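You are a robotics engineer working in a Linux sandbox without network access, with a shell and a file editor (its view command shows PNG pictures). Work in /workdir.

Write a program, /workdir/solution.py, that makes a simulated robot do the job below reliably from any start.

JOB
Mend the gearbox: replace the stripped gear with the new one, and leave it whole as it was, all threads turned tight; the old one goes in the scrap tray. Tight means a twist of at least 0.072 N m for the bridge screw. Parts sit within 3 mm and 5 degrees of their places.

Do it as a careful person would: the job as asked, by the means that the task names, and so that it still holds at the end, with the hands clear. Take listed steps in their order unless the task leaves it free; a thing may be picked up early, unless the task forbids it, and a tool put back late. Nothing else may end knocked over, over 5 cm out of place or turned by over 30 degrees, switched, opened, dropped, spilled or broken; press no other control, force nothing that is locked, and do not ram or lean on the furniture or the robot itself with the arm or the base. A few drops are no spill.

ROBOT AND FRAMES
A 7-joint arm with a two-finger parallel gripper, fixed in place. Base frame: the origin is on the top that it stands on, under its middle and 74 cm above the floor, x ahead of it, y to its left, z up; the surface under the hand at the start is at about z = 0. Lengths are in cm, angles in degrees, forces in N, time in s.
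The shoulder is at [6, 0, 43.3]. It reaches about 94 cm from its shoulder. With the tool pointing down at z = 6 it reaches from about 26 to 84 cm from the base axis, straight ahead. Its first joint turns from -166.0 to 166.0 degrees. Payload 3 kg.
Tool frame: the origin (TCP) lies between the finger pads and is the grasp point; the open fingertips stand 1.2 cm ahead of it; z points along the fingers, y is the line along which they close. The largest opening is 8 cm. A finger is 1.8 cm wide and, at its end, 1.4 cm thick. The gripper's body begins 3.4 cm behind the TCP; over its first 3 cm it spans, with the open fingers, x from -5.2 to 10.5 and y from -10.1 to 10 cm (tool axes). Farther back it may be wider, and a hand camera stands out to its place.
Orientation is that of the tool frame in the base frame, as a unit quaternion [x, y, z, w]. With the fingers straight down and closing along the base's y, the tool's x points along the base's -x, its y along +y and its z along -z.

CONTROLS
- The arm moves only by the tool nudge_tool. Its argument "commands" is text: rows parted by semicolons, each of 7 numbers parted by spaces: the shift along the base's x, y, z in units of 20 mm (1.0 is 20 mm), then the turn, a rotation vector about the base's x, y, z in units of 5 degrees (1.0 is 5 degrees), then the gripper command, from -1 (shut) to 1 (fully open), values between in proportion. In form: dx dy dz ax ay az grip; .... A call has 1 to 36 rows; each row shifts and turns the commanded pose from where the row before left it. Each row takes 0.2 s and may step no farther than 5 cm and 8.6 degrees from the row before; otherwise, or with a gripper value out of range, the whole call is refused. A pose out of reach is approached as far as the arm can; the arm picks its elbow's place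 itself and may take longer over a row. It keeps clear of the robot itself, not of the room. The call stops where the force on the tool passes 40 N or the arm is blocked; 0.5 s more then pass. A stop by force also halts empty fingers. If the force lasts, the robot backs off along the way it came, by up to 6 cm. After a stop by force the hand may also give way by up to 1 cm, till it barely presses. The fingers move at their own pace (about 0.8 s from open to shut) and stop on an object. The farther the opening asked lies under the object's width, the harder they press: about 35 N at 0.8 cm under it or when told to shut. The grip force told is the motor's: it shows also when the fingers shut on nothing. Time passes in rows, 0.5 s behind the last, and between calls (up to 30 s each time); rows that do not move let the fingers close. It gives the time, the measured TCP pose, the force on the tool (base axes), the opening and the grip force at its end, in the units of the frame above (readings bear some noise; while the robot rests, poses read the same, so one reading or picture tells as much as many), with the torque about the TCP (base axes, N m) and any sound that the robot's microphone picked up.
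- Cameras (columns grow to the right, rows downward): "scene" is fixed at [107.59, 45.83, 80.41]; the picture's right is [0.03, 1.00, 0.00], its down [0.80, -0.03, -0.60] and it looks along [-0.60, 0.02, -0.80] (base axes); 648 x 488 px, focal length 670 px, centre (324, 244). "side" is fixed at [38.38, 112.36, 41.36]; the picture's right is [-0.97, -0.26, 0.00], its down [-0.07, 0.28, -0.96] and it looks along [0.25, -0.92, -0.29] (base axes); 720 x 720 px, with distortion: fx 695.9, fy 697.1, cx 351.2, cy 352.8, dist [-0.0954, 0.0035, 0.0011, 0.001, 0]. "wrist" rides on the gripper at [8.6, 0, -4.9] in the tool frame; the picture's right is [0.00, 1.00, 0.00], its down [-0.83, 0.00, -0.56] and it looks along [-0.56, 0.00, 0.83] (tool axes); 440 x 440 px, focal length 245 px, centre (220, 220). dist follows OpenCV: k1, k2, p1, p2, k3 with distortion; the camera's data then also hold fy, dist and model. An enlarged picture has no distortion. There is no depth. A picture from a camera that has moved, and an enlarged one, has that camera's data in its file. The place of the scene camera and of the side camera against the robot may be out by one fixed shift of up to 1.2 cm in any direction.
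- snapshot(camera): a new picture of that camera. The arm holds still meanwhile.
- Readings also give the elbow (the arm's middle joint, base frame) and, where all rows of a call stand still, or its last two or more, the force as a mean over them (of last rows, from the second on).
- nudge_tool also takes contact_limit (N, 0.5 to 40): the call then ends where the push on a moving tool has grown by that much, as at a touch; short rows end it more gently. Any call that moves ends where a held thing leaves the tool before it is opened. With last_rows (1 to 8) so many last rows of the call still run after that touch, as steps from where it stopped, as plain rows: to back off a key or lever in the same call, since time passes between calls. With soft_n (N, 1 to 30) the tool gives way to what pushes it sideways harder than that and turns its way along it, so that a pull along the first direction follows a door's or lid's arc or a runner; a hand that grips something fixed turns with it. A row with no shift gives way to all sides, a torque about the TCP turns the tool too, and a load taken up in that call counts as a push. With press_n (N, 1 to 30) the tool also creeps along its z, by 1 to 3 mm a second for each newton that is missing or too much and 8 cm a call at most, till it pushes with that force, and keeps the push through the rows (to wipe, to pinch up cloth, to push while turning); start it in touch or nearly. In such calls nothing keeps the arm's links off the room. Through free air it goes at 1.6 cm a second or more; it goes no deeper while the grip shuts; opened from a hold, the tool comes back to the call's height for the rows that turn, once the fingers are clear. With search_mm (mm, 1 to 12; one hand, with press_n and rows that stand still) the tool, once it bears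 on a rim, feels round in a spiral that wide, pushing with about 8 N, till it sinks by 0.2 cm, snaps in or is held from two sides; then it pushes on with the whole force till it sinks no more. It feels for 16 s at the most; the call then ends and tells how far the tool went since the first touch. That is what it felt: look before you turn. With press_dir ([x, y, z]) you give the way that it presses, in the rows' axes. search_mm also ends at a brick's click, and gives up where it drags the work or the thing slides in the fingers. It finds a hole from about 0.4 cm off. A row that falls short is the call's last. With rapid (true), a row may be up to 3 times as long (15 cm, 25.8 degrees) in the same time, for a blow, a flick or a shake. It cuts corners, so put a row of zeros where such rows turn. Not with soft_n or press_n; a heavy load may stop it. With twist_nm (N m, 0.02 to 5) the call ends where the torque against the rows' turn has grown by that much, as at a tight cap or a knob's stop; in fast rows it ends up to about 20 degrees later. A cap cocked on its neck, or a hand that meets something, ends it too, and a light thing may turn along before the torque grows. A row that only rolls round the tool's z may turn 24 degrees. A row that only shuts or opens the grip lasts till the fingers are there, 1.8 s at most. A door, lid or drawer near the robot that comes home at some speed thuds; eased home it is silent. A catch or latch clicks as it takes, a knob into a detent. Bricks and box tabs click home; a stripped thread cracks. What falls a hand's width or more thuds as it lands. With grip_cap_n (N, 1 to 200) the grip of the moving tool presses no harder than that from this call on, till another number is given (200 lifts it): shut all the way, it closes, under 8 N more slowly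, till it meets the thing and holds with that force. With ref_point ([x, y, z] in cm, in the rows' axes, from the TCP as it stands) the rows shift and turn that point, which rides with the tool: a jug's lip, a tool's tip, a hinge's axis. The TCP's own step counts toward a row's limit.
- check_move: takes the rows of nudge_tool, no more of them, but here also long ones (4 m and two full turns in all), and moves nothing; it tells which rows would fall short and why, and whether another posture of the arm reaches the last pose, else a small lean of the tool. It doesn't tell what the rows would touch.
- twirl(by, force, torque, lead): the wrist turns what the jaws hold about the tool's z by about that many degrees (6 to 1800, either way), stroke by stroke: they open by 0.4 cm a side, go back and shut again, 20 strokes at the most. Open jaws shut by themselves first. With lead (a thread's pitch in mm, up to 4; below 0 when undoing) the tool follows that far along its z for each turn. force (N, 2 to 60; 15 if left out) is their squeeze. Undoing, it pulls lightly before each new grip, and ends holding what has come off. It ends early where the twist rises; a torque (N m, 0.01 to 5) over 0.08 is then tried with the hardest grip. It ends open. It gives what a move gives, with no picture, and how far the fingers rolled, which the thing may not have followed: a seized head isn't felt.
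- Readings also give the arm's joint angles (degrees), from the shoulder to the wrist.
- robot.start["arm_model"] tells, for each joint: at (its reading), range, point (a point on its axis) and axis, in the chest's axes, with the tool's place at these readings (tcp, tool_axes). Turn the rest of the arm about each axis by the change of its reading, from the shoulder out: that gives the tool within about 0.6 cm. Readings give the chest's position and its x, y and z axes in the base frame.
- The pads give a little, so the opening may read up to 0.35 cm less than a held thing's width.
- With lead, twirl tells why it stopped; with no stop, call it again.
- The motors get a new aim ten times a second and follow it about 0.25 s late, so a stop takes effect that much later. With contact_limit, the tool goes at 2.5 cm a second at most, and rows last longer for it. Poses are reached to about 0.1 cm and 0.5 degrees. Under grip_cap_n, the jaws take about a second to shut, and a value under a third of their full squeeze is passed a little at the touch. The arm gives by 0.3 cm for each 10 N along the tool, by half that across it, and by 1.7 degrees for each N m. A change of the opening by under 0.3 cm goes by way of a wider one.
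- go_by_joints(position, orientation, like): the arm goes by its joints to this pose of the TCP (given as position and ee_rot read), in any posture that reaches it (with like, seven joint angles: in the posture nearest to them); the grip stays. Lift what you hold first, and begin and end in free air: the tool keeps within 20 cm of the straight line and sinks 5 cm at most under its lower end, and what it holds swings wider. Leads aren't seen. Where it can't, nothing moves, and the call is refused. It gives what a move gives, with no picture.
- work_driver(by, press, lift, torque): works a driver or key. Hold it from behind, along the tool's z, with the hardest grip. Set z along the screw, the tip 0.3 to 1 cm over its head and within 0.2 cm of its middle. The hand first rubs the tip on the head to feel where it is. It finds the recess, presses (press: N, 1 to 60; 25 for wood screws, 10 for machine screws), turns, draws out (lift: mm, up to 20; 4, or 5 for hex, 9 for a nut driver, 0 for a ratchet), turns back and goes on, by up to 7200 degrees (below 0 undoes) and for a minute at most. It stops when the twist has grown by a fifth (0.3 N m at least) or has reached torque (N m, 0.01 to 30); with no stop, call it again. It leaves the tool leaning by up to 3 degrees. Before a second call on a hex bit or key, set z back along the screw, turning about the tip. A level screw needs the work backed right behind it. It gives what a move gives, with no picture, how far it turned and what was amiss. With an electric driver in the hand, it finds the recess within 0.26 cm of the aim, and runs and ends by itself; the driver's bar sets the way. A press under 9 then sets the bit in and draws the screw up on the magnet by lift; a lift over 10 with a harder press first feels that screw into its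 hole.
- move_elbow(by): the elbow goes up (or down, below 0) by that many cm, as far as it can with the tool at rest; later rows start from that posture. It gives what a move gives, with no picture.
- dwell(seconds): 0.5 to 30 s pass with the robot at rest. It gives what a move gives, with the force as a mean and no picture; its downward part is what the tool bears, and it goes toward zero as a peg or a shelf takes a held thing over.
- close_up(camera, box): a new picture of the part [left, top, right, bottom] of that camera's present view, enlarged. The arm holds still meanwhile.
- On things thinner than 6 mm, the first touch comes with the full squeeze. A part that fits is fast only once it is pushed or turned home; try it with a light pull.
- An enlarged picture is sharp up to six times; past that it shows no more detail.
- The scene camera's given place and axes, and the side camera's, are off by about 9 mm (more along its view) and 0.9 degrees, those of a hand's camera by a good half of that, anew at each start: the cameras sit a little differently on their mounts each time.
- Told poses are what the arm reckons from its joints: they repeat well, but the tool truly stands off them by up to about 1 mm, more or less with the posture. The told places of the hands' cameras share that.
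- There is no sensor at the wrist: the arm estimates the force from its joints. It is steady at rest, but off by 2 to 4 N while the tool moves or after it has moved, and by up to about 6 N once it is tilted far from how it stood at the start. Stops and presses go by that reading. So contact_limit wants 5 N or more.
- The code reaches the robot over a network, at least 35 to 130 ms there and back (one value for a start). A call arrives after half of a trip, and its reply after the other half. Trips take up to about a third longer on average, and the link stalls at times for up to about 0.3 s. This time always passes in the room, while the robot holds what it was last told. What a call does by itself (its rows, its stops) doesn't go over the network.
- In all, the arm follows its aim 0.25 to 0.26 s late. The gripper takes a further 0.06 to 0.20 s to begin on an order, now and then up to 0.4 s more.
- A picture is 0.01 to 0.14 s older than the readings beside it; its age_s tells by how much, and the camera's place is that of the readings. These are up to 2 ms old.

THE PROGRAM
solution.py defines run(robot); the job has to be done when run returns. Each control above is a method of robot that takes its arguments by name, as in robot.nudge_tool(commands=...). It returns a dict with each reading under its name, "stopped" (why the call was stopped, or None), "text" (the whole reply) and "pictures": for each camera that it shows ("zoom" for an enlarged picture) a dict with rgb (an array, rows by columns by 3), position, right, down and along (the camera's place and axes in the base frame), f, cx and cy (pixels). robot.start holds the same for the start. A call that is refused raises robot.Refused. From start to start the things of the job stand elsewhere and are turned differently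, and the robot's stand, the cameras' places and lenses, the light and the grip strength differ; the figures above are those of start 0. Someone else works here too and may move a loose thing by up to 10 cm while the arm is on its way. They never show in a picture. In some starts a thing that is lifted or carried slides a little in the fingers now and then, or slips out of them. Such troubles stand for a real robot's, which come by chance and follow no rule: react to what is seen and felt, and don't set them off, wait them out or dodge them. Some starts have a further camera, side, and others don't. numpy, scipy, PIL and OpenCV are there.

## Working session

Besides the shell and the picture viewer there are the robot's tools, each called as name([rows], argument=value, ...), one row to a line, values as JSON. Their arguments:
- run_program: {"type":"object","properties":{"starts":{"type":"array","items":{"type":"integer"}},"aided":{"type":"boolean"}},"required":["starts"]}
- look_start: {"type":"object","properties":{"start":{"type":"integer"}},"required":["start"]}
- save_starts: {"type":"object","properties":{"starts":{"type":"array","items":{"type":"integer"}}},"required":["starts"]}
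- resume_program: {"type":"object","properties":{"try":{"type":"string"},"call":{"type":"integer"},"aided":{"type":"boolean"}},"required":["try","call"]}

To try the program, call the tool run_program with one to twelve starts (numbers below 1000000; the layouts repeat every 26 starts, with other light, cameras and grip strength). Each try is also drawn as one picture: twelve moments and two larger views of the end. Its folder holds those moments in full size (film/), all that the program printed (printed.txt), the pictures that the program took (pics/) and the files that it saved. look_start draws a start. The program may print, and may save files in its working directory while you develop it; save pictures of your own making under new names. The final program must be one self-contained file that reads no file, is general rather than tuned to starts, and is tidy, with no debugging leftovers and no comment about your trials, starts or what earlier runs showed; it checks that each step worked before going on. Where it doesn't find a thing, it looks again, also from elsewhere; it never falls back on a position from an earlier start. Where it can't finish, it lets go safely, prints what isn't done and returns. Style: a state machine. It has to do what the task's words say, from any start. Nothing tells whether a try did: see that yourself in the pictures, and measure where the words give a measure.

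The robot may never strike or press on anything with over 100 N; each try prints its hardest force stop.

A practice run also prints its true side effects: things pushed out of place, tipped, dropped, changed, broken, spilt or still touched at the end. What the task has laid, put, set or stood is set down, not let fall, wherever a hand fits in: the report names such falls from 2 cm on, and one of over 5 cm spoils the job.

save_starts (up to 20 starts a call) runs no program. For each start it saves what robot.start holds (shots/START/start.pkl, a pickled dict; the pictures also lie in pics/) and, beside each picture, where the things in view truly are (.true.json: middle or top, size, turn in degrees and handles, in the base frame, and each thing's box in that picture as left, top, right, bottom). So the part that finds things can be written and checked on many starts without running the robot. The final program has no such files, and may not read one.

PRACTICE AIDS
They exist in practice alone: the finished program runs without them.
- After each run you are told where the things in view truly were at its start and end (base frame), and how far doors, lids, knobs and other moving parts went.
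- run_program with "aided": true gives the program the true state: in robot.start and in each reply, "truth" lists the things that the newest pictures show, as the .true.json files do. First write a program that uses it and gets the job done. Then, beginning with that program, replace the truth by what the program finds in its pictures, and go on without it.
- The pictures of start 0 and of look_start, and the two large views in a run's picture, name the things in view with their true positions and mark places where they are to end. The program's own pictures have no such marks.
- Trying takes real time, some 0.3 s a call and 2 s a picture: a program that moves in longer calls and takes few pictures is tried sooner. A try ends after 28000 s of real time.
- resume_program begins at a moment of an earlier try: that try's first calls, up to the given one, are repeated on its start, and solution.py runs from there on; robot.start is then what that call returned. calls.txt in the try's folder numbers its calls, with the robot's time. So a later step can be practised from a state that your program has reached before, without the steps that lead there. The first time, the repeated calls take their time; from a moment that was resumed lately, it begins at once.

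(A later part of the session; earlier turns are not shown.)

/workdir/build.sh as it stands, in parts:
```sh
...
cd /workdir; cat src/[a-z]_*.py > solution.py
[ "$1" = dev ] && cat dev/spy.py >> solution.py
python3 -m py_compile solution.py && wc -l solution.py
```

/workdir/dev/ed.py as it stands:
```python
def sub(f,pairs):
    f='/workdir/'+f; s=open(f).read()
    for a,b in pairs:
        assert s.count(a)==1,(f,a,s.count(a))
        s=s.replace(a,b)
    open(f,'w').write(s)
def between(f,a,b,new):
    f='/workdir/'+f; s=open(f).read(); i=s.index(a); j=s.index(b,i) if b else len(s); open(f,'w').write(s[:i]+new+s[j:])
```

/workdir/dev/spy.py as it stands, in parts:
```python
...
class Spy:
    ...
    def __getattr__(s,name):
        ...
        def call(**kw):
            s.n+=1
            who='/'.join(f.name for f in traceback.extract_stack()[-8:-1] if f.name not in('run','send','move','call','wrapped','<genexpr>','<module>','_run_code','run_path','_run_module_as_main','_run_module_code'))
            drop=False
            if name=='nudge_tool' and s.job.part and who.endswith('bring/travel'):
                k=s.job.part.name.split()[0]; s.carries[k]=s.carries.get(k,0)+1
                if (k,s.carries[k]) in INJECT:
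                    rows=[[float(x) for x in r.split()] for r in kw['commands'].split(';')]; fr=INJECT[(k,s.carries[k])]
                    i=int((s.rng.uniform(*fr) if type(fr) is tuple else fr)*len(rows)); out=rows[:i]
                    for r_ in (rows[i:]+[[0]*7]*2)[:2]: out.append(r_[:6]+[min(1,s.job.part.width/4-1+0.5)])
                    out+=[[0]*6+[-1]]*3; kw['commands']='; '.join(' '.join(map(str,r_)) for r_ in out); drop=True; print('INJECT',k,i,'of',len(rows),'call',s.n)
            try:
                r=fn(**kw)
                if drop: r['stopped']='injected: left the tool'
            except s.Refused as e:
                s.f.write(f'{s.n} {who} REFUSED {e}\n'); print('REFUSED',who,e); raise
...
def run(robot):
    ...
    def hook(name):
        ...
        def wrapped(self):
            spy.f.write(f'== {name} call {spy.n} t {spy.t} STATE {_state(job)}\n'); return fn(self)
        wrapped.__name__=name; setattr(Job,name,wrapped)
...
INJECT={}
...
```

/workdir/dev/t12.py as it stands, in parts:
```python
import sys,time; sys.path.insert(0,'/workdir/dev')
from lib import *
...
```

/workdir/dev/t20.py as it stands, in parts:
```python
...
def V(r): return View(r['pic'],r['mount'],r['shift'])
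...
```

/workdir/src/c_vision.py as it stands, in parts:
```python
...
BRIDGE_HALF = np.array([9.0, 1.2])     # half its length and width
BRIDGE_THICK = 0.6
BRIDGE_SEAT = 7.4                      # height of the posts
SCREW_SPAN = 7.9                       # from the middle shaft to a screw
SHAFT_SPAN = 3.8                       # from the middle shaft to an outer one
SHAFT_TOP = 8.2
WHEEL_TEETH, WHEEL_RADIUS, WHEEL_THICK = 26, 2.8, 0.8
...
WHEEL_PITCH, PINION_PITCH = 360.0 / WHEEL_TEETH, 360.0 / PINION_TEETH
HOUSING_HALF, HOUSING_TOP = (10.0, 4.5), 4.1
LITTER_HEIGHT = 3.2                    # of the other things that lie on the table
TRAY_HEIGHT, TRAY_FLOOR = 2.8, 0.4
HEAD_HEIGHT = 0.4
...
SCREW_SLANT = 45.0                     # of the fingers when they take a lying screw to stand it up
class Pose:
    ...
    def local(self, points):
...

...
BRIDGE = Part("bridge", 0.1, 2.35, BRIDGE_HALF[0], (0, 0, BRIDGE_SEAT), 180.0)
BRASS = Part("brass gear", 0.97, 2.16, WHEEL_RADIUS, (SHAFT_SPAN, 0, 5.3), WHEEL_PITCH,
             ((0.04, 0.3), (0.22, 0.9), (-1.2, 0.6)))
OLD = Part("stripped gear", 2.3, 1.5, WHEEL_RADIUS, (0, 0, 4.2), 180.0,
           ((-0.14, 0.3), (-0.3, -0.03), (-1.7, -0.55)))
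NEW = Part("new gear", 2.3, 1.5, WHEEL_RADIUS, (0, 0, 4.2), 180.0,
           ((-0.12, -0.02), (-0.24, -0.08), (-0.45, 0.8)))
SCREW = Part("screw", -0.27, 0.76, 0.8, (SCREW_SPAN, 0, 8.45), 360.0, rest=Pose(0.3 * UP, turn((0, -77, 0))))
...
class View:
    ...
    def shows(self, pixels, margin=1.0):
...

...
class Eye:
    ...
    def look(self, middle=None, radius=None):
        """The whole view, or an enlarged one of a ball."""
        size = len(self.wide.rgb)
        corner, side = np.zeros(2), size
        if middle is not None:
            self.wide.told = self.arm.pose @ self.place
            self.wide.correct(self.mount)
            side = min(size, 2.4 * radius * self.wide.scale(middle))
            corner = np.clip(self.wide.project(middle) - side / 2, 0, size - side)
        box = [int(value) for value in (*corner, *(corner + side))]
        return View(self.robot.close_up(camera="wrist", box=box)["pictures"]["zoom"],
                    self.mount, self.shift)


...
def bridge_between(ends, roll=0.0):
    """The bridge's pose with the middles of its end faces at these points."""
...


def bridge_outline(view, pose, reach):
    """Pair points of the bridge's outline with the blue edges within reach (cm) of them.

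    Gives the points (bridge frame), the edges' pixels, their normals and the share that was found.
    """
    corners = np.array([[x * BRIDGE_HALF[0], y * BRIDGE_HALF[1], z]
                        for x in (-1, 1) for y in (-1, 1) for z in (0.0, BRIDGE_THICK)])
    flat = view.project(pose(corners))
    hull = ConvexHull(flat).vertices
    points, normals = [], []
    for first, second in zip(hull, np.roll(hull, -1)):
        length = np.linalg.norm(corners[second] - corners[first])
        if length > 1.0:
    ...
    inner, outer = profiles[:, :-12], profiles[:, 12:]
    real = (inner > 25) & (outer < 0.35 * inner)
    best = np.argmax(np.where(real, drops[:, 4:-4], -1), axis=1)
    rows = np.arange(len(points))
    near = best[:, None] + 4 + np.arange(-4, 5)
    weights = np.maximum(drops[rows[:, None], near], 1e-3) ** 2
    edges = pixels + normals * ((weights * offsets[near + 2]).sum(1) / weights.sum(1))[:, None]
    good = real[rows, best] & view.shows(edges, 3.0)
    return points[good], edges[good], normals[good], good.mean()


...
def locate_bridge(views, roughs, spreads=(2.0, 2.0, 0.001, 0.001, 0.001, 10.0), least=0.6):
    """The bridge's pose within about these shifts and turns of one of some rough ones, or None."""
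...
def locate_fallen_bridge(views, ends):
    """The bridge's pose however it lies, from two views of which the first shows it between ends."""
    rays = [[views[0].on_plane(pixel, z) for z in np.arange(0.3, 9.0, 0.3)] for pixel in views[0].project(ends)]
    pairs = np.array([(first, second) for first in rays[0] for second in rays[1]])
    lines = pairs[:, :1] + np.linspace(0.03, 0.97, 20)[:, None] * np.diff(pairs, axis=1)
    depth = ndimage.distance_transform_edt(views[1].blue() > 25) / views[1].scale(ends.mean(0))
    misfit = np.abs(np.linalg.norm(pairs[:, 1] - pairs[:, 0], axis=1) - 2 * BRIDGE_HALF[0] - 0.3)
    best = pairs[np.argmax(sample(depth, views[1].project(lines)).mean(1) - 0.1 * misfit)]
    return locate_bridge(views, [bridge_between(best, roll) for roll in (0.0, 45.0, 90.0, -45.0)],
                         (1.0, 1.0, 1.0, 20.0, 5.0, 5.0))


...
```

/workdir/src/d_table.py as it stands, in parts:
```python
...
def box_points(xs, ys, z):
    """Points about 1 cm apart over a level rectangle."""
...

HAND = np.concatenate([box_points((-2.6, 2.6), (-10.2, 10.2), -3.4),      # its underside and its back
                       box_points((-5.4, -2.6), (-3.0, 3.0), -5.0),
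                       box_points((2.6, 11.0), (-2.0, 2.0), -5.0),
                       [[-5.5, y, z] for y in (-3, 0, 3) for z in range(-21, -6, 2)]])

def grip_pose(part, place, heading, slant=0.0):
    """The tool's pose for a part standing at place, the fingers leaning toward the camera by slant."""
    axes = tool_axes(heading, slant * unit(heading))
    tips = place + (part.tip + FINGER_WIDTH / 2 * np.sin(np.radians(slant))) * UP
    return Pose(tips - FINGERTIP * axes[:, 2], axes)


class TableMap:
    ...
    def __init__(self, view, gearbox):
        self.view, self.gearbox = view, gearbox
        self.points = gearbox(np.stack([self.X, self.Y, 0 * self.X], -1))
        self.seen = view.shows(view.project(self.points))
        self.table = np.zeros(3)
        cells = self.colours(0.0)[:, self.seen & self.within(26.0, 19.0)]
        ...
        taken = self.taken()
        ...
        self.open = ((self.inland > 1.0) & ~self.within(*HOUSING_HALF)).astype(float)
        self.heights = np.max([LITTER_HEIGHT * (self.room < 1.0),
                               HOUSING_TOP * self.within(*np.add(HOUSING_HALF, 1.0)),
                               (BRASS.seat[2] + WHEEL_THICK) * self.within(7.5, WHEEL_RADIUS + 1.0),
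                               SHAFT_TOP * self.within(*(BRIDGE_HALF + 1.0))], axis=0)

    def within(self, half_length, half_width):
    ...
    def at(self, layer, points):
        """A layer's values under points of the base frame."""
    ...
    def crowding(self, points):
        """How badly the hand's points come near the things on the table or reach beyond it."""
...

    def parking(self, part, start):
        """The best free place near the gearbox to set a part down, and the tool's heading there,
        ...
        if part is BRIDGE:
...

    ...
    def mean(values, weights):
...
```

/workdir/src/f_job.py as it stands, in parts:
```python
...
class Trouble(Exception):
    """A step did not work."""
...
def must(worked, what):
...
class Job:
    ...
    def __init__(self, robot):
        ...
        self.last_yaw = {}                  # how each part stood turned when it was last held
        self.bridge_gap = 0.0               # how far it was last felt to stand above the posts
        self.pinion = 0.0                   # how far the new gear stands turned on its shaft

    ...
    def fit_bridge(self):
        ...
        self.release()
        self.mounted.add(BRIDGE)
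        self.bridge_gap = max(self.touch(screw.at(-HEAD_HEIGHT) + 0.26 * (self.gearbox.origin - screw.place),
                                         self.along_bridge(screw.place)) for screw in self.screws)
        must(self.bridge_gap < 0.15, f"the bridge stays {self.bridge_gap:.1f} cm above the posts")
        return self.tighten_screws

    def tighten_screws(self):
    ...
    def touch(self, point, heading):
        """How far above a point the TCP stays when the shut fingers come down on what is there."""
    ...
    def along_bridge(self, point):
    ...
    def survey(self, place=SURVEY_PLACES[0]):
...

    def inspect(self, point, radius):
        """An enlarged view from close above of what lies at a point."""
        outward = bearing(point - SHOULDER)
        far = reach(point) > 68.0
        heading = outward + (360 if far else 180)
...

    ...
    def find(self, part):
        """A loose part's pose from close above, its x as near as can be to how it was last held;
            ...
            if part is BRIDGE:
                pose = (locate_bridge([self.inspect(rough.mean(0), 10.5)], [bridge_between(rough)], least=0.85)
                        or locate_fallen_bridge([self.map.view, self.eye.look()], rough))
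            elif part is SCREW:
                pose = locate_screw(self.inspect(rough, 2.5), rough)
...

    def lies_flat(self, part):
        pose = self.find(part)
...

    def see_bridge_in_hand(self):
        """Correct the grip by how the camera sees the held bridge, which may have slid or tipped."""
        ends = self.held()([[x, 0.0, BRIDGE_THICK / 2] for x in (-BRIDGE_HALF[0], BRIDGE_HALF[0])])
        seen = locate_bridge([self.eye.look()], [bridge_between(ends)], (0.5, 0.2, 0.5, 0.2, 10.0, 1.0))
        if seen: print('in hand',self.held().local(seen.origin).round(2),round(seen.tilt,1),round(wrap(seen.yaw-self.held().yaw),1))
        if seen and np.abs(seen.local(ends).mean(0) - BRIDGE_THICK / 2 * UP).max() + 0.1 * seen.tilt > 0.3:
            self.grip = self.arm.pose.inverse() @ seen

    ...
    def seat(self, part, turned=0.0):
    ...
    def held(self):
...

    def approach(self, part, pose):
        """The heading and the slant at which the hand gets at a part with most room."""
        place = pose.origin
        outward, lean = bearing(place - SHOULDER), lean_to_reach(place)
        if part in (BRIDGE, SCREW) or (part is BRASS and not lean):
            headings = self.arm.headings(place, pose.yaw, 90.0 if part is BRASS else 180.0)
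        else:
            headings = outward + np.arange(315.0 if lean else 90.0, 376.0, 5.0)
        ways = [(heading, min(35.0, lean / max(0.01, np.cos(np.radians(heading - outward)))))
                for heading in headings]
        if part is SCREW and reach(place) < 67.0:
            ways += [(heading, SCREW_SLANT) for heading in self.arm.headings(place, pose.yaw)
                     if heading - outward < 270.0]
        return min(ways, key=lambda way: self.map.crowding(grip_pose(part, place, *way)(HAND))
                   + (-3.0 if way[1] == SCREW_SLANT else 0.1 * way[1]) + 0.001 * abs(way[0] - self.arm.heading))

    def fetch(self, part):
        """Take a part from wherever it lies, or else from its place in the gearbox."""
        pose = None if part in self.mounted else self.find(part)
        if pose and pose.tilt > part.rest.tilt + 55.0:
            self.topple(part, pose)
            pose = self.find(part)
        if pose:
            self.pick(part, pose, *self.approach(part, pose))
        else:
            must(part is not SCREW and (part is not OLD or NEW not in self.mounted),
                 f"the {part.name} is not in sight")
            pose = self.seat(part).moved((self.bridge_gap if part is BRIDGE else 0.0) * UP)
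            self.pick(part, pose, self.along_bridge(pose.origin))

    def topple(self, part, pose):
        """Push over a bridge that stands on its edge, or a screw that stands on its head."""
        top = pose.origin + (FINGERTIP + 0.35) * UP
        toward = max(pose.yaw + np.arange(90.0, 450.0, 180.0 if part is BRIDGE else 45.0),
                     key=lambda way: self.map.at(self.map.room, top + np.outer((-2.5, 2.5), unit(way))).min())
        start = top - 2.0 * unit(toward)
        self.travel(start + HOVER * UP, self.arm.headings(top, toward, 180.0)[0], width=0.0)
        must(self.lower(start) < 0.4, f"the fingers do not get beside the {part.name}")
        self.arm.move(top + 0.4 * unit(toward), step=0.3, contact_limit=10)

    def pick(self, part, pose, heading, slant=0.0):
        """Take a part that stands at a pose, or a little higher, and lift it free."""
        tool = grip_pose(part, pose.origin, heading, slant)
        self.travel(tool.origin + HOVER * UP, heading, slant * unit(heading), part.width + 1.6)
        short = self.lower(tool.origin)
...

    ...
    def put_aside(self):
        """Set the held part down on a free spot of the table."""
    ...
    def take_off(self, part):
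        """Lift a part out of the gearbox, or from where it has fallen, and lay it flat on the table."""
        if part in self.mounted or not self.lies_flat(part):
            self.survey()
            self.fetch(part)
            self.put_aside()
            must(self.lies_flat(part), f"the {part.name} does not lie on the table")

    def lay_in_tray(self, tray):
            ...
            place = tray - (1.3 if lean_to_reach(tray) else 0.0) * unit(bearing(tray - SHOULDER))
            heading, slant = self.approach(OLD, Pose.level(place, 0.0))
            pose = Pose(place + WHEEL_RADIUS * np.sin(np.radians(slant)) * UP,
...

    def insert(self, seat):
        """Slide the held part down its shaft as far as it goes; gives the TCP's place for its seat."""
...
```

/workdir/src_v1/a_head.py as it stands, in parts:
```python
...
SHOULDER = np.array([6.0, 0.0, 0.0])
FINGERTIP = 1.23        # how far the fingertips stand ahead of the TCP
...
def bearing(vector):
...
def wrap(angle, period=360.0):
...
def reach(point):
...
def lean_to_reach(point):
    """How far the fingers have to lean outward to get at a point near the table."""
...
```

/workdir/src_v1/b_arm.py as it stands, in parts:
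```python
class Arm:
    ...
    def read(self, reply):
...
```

View /tmp/a.png

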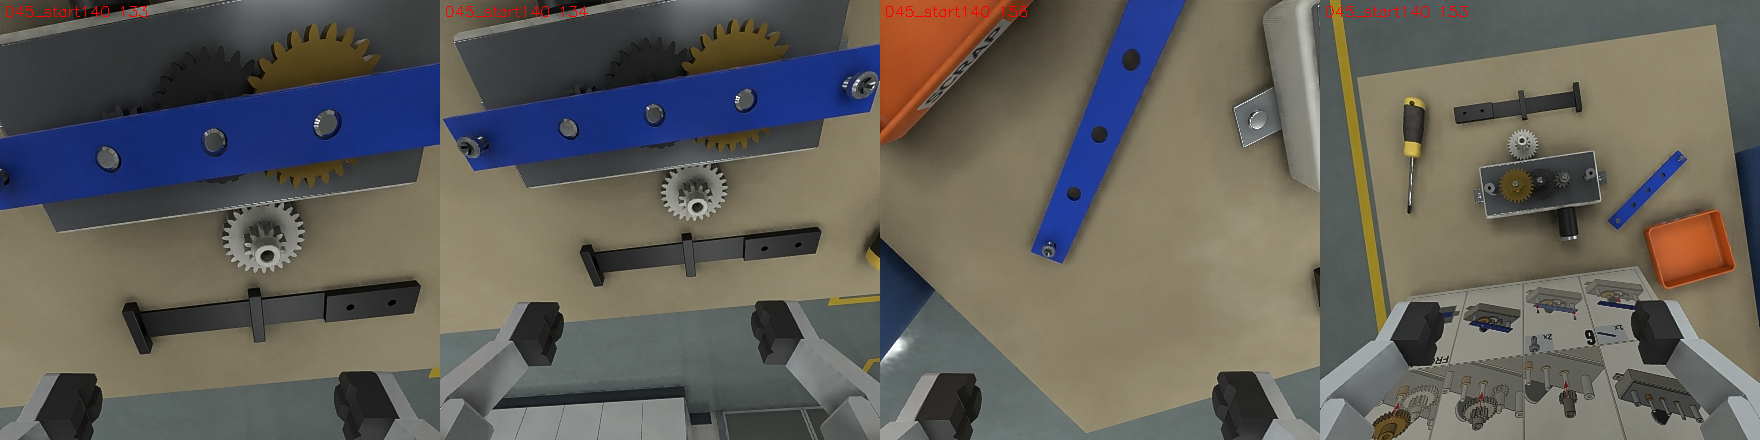

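```bash
cd /workdir && cp -r src src_v2 && cat > /tmp/e.py <<'E'
import sys; sys.path.insert(0,'/workdir/dev')
from ed import *
sub('src/c_vision.py',[
("""    Gives the points (bridge frame), the edges' pixels, their normals and the share that was found.
""","""    Gives the points (bridge frame), the edges' pixels, their normals, and which share of the
    outline in view was found.
"""),
("    return points[good], edges[good], normals[good], good.mean()\n",
 "    in_view = max(view.shows(pixels, 3.0).mean(), 0.7)\n    return points[good], edges[good], normals[good], good.mean() / in_view\n"),
("HOUSING_HALF, HOUSING_TOP = (10.0, 4.5), 4.1\n","HOUSING_HALF, HOUSING_TOP = (10.0, 4.5), 4.1\nMOTOR_RADIUS, MOTOR_END = 1.8, 10.0\n"),
])
sub('src/d_table.py',[
('''def grip_pose(part, place''','''def finger_ends(width):
    """Points over the ends of the fingers when they are opened so wide."""
    end = box_points((-1.1, 1.1), (width / 2, width / 2 + 1.8), FINGERTIP)
    return np.concatenate([end, end * (1, -1, 1)])


def grip_pose(part, place'''),
('''        self.heights = np.max([LITTER_HEIGHT * (self.room < 1.0),
                               HOUSING_TOP * self.within(*np.add(HOUSING_HALF, 1.0)),
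                               (BRASS.seat[2] + WHEEL_THICK) * self.within(7.5, WHEEL_RADIUS + 1.0),
                               SHAFT_TOP * self.within(*(BRIDGE_HALF + 1.0))], axis=0)
''','''        motor = (np.abs(self.X + SHAFT_SPAN) < MOTOR_RADIUS) & (self.Y > 0.0) & (self.Y < MOTOR_END)
        self.solid = np.max([HOUSING_TOP * (self.within(*HOUSING_HALF) | motor),
                             (BRASS.seat[2] + WHEEL_THICK) * self.within(6.5, WHEEL_RADIUS),
                             SHAFT_TOP * self.within(*BRIDGE_HALF)], axis=0)
        self.heights = np.maximum(ndimage.grey_dilation(self.solid, 9), LITTER_HEIGHT * (self.room < 1.0))
'''),
('''    def parking(self, part, start):''','''    def overlap(self, points):
        """How deep points reach into the gearbox."""
        return np.maximum(self.at(self.solid, points) - np.maximum(points[..., 2], 0.0), 0.0).sum(-1)

    def parking(self, part, start):'''),
])
between('src/f_job.py','    def inspect(self, point, radius):','        outward = bearing(point - SHOULDER)\n        far','''    def inspect(self, point, radius=None):
        """A view from close above of what lies at a point, enlarged if a radius is given."""
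''')
sub('src/c_vision.py',[("        if middle is not None:\n            self.wide.told","        if radius:\n            self.wide.told")])
sub('src/f_job.py',[
('''                pose = (locate_bridge([self.inspect(rough.mean(0), 10.5)], [bridge_between(rough)], least=0.85)
                        or locate_fallen_bridge([self.map.view, self.eye.look()], rough))
''','''                view = self.inspect(rough.mean(0))
                pose = (locate_bridge([view], [bridge_between(rough)], least=0.8)
                        or locate_fallen_bridge([self.map.view, view], rough))
'''),
("        if seen: print('in hand',self.held().local(seen.origin).round(2),round(seen.tilt,1),round(wrap(seen.yaw-self.held().yaw),1))\n",""),
])
between('src/f_job.py','    def lies_flat(self, part):','    def see_bridge_in_hand','')
between('src/f_job.py','    def approach(self, part, pose):','    def topple(self','''    def approach(self, part, pose):
        """Where, at which heading and at which slant the hand gets at a part with most room."""
        outward, lean = bearing(pose.origin - SHOULDER), lean_to_reach(pose.origin)
        if part in (BRIDGE, SCREW) or (part is BRASS and not lean):
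            headings = self.arm.headings(pose.origin, pose.yaw, 90.0 if part is BRASS else 180.0)
        else:
            headings = outward + np.arange(315.0 if lean else 90.0, 376.0, 5.0)
        turns = [(heading, min(35.0, lean / max(0.01, np.cos(np.radians(heading - outward)))))
                 for heading in headings]
        if part is SCREW and reach(pose.origin) < 67.0:
            turns += [(heading, SCREW_SLANT) for heading in self.arm.headings(pose.origin, pose.yaw)
                      if heading - outward < 270.0]

        def cost(way):
            place, heading, slant = way
            tool = grip_pose(part, place, heading, slant)
            off_middle = np.linalg.norm(place - pose.origin)
            return (self.map.crowding(tool(HAND)) + self.map.overlap(tool(finger_ends(part.width + 1.6)))
                    + (3.0 + 0.5 * off_middle) * (off_middle > 0.1)
                    + (-3.0 if slant == SCREW_SLANT else 0.1 * slant) + 0.001 * abs(heading - self.arm.heading))

        places = [pose([x, 0.0, 0.0]) for x in (np.arange(-6.0, 7.0) if part is BRIDGE else [0.0])]
        return min([(place, *angles) for place in places for angles in turns], key=cost)

    def lay_flat(self, part):
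        """A loose part's pose on the table, where it is first laid if it has fallen otherwise;
        None if it is not seen."""
        for _ in range(4):
            pose = self.find(part)
            if pose is None or (pose.origin[2] < 0.45 and abs(pose.tilt - part.rest.tilt) < 3.0):
                return pose
            if pose.tilt > part.rest.tilt + 55.0:
                self.topple(part, pose)
            else:
                self.pick(part, pose, *self.approach(part, pose))
                self.put_aside()
        raise Trouble(f"the {part.name} does not come to lie on the table")

    def fetch(self, part):
        """Take a part from wherever it lies, or else from its place in the gearbox."""
        pose = None if part in self.mounted else self.lay_flat(part)
        if pose:
            self.pick(part, pose, *self.approach(part, pose))
        else:
            must(part is not SCREW and (part is not OLD or NEW not in self.mounted),
                 f"the {part.name} is not in sight")
            pose = self.seat(part)
            self.pick(part, pose, pose.origin, self.along_bridge(pose.origin))

''')
sub('src/f_job.py',[
('''    def pick(self, part, pose, heading, slant=0.0):
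        """Take a part that stands at a pose, or a little higher, and lift it free."""
        tool = grip_pose(part, pose.origin, heading, slant)
''','''    def pick(self, part, pose, place, heading, slant=0.0):
        """Take a part that stands at a pose, or a little higher, by a place on it and lift it free."""
        tool = grip_pose(part, place, heading, slant)
'''),
('''        if part in self.mounted or not self.lies_flat(part):
            self.survey()
            self.fetch(part)
            self.put_aside()
            must(self.lies_flat(part), f"the {part.name} does not lie on the table")
''','''        if part in self.mounted or not self.lay_flat(part):
            self.survey()
            self.fetch(part)
            self.put_aside()
            must(self.lay_flat(part), f"the {part.name} is not seen on the table")
'''),
("            heading, slant = self.approach(OLD,","            _, heading, slant = self.approach(OLD,"),
("        self.bridge_gap = 0.0               # how far it was last felt to stand above the posts\n",""),
('''        self.mounted.add(BRIDGE)
        self.bridge_gap = max(self.touch(screw.at(-HEAD_HEIGHT) + 0.26 * (self.gearbox.origin - screw.place),
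                                         self.along_bridge(screw.place)) for screw in self.screws)
        must(self.bridge_gap < 0.15, f"the bridge stays {self.bridge_gap:.1f} cm above the posts")
''','''        gap = max(self.touch(screw.at(-HEAD_HEIGHT) + 0.26 * (self.gearbox.origin - screw.place),
                             self.along_bridge(screw.place)) for screw in self.screws)
        must(abs(gap) < 0.15, f"the bridge stays {gap:.1f} cm off the posts")
        self.mounted.add(BRIDGE)
'''),
])
sub('dev/spy.py',[
("""                if (k,s.carries[k]) in INJECT:
                    rows=[[float(x) for x in r.split()] for r in kw['commands'].split(';')]; fr=INJECT[(k,s.carries[k])]""",
"""                if s.state in INJECT:
                    rows=[[float(x) for x in r.split()] for r in kw['commands'].split(';')]; fr=INJECT.pop(s.state)"""),
("            spy.f.write(f'== {name}","            spy.state=name; spy.f.write(f'== {name}"),
])
E
python3 /tmp/e.py && ./build.sh && python3 - <<'E'
import re
s=open('/workdir/dev/t20.py').read().replace("v=V(r);","v=V(P[ks[i+1]]) if P[ks[i+1]]['who'].endswith('find/look') else V(r);")
exec(s)
E
```

```text
1307 solution.py
045_start130 93 true [ 1.4 13.5  0.3] t180 flat agree 1.00 found 1.00 both 1.00
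045_start131 90 true [ 8.  13.7  0.5] t179 flat agree 0.87 found 1.00 both 0.94
045_start132 93 true [ 6.1 -3.8  4.3] t0 flat agree 0.19 found 0.48 both 0.36 fallen err [ 0.1  -0.01 -0.07] tilt 2
045_start133 94 true [-6.2 -3.   4.3] t0 flat agree 0.43 found 0.44 both 0.39 fallen err [-0.01 -0.03 -0.02] tilt 2
045_start134 95 true [-0.6  0.1  8.4] t0 flat agree 0.37 found 0.37 both 0.43 fallen err [ 0.02  0.03 -0.1 ] tilt 169
045_start134 119 true [-17.2   7.1   0.3] t0 flat agree 1.00 found 1.00 both 1.00 fallen err [0.06 0.   0.04] tilt 180
045_start135 91 true [4.5 9.1 2.4] t168 flat agree 0.59 found 0.78 both 0.63 fallen err [ 0.05  0.04 -0.03] tilt 12
045_start135 114 true [-12.    6.6   0.3] t180 flat agree 1.00 found 1.00 both 1.00 fallen err [0.1  0.04 0.14] tilt 2
045_start136 94 true [1.  8.  2.6] t165 flat agree 0.61 found 0.82 both 0.46 fallen err [ 0.04  0.04 -0.05] tilt 14
045_start137 91 true [-14.8   5.6   0.3] t0 flat agree 0.99 found 0.99 both 0.99
045_start138 89 true [ 7.6 12.9  0.5] t179 flat agree 0.87 found 1.00 both 0.90
045_start139 93 true [-0.5  7.5  2.9] t17 flat agree 0.55 found 0.69 both 0.42 fallen err [ 0.01  0.1  -0.01] tilt 19
045_start140 95 true [-0.   0.1  7.7] t0 flat agree 0.37 found 0.37 both 0.23 fallen err [ 0.03  0.07 -0.03] tilt 5
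045_start140 133 true [ 0.  -0.   7.7] t0 flat agree 0.37 found 0.37 both 0.23 fallen err [ 0.04 -0.02 -0.03] tilt 2
045_start140 156 true [-19.3   3.6   0.3] t0 flat agree 0.96 found 0.96 both 0.97 fallen err [ 0.08 -0.09 -0.03] tilt 3
045_start140 187 true [18.2  4.4  0.3] t0 flat agree 0.94 found 0.94 both 0.97 fallen err [-0.01  0.11 -0.09] tilt 12
045_start140 219 true [-19.3   3.3   0.3] t0 flat agree 0.95 found 0.95 both 0.97 fallen err [ 0.11  0.02 -0.23] tilt 4
045_start141 91 true [10.1 11.3  0.3] t0 flat agree 1.00 found 1.00 both 1.00
```

```bash
cd /workdir && cat > /tmp/e.py <<'E'
import sys; sys.path.insert(0,'/workdir/dev')
from ed import *
sub('src/c_vision.py',[
("BRIDGE_SEAT = 7.4 ","BRIDGE_ENDS = np.array([[end * BRIDGE_HALF[0], 0.0, BRIDGE_THICK / 2] for end in (-1, 1)])\nBRIDGE_SEAT = 7.4 "),
('''    return locate_bridge(views, [bridge_between(best, roll) for roll in (0.0, 45.0, 90.0, -45.0)],
                         (1.0, 1.0, 1.0, 20.0, 5.0, 5.0))
''','''    pose = locate_bridge(views, [bridge_between(best, roll) for roll in (0.0, 45.0, 90.0, -45.0)],
                         (1.0, 1.0, 1.0, 20.0, 5.0, 5.0))
    return pose and bridge_between(pose(BRIDGE_ENDS), 90.0 * (abs(pose.axes[2, 1]) > 0.85))
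'''),
('''    """The bridge's pose however it lies, from two views of which the first shows it between ends."""''',
'''    """The bridge's pose, lying or standing on its edge at any height and slope, from two views of
    which the first shows it between ends; or None."""'''),
])
sub('src/f_job.py',[
("        ends = self.held()([[x, 0.0, BRIDGE_THICK / 2] for x in (-BRIDGE_HALF[0], BRIDGE_HALF[0])])\n","        ends = self.held()(BRIDGE_ENDS)\n"),
])
E
python3 /tmp/e.py && cat > dev/x2.py <<'E'
_run=run
def run(robot):
    if int(robot.start['pictures']['wrist']['rgb'].astype(int).sum())%2: INJECT.update(remove_brass_gear=(0.05,0.5),fit_new_gear=(0.5,0.9))
    else: INJECT.update(scrap_old_gear=(0.05,0.4),fit_brass_gear=(0.5,0.9))
    _run(robot)
E
./build.sh dev && cat dev/x2.py >> solution.py
```

```text
1398 solution.py
```

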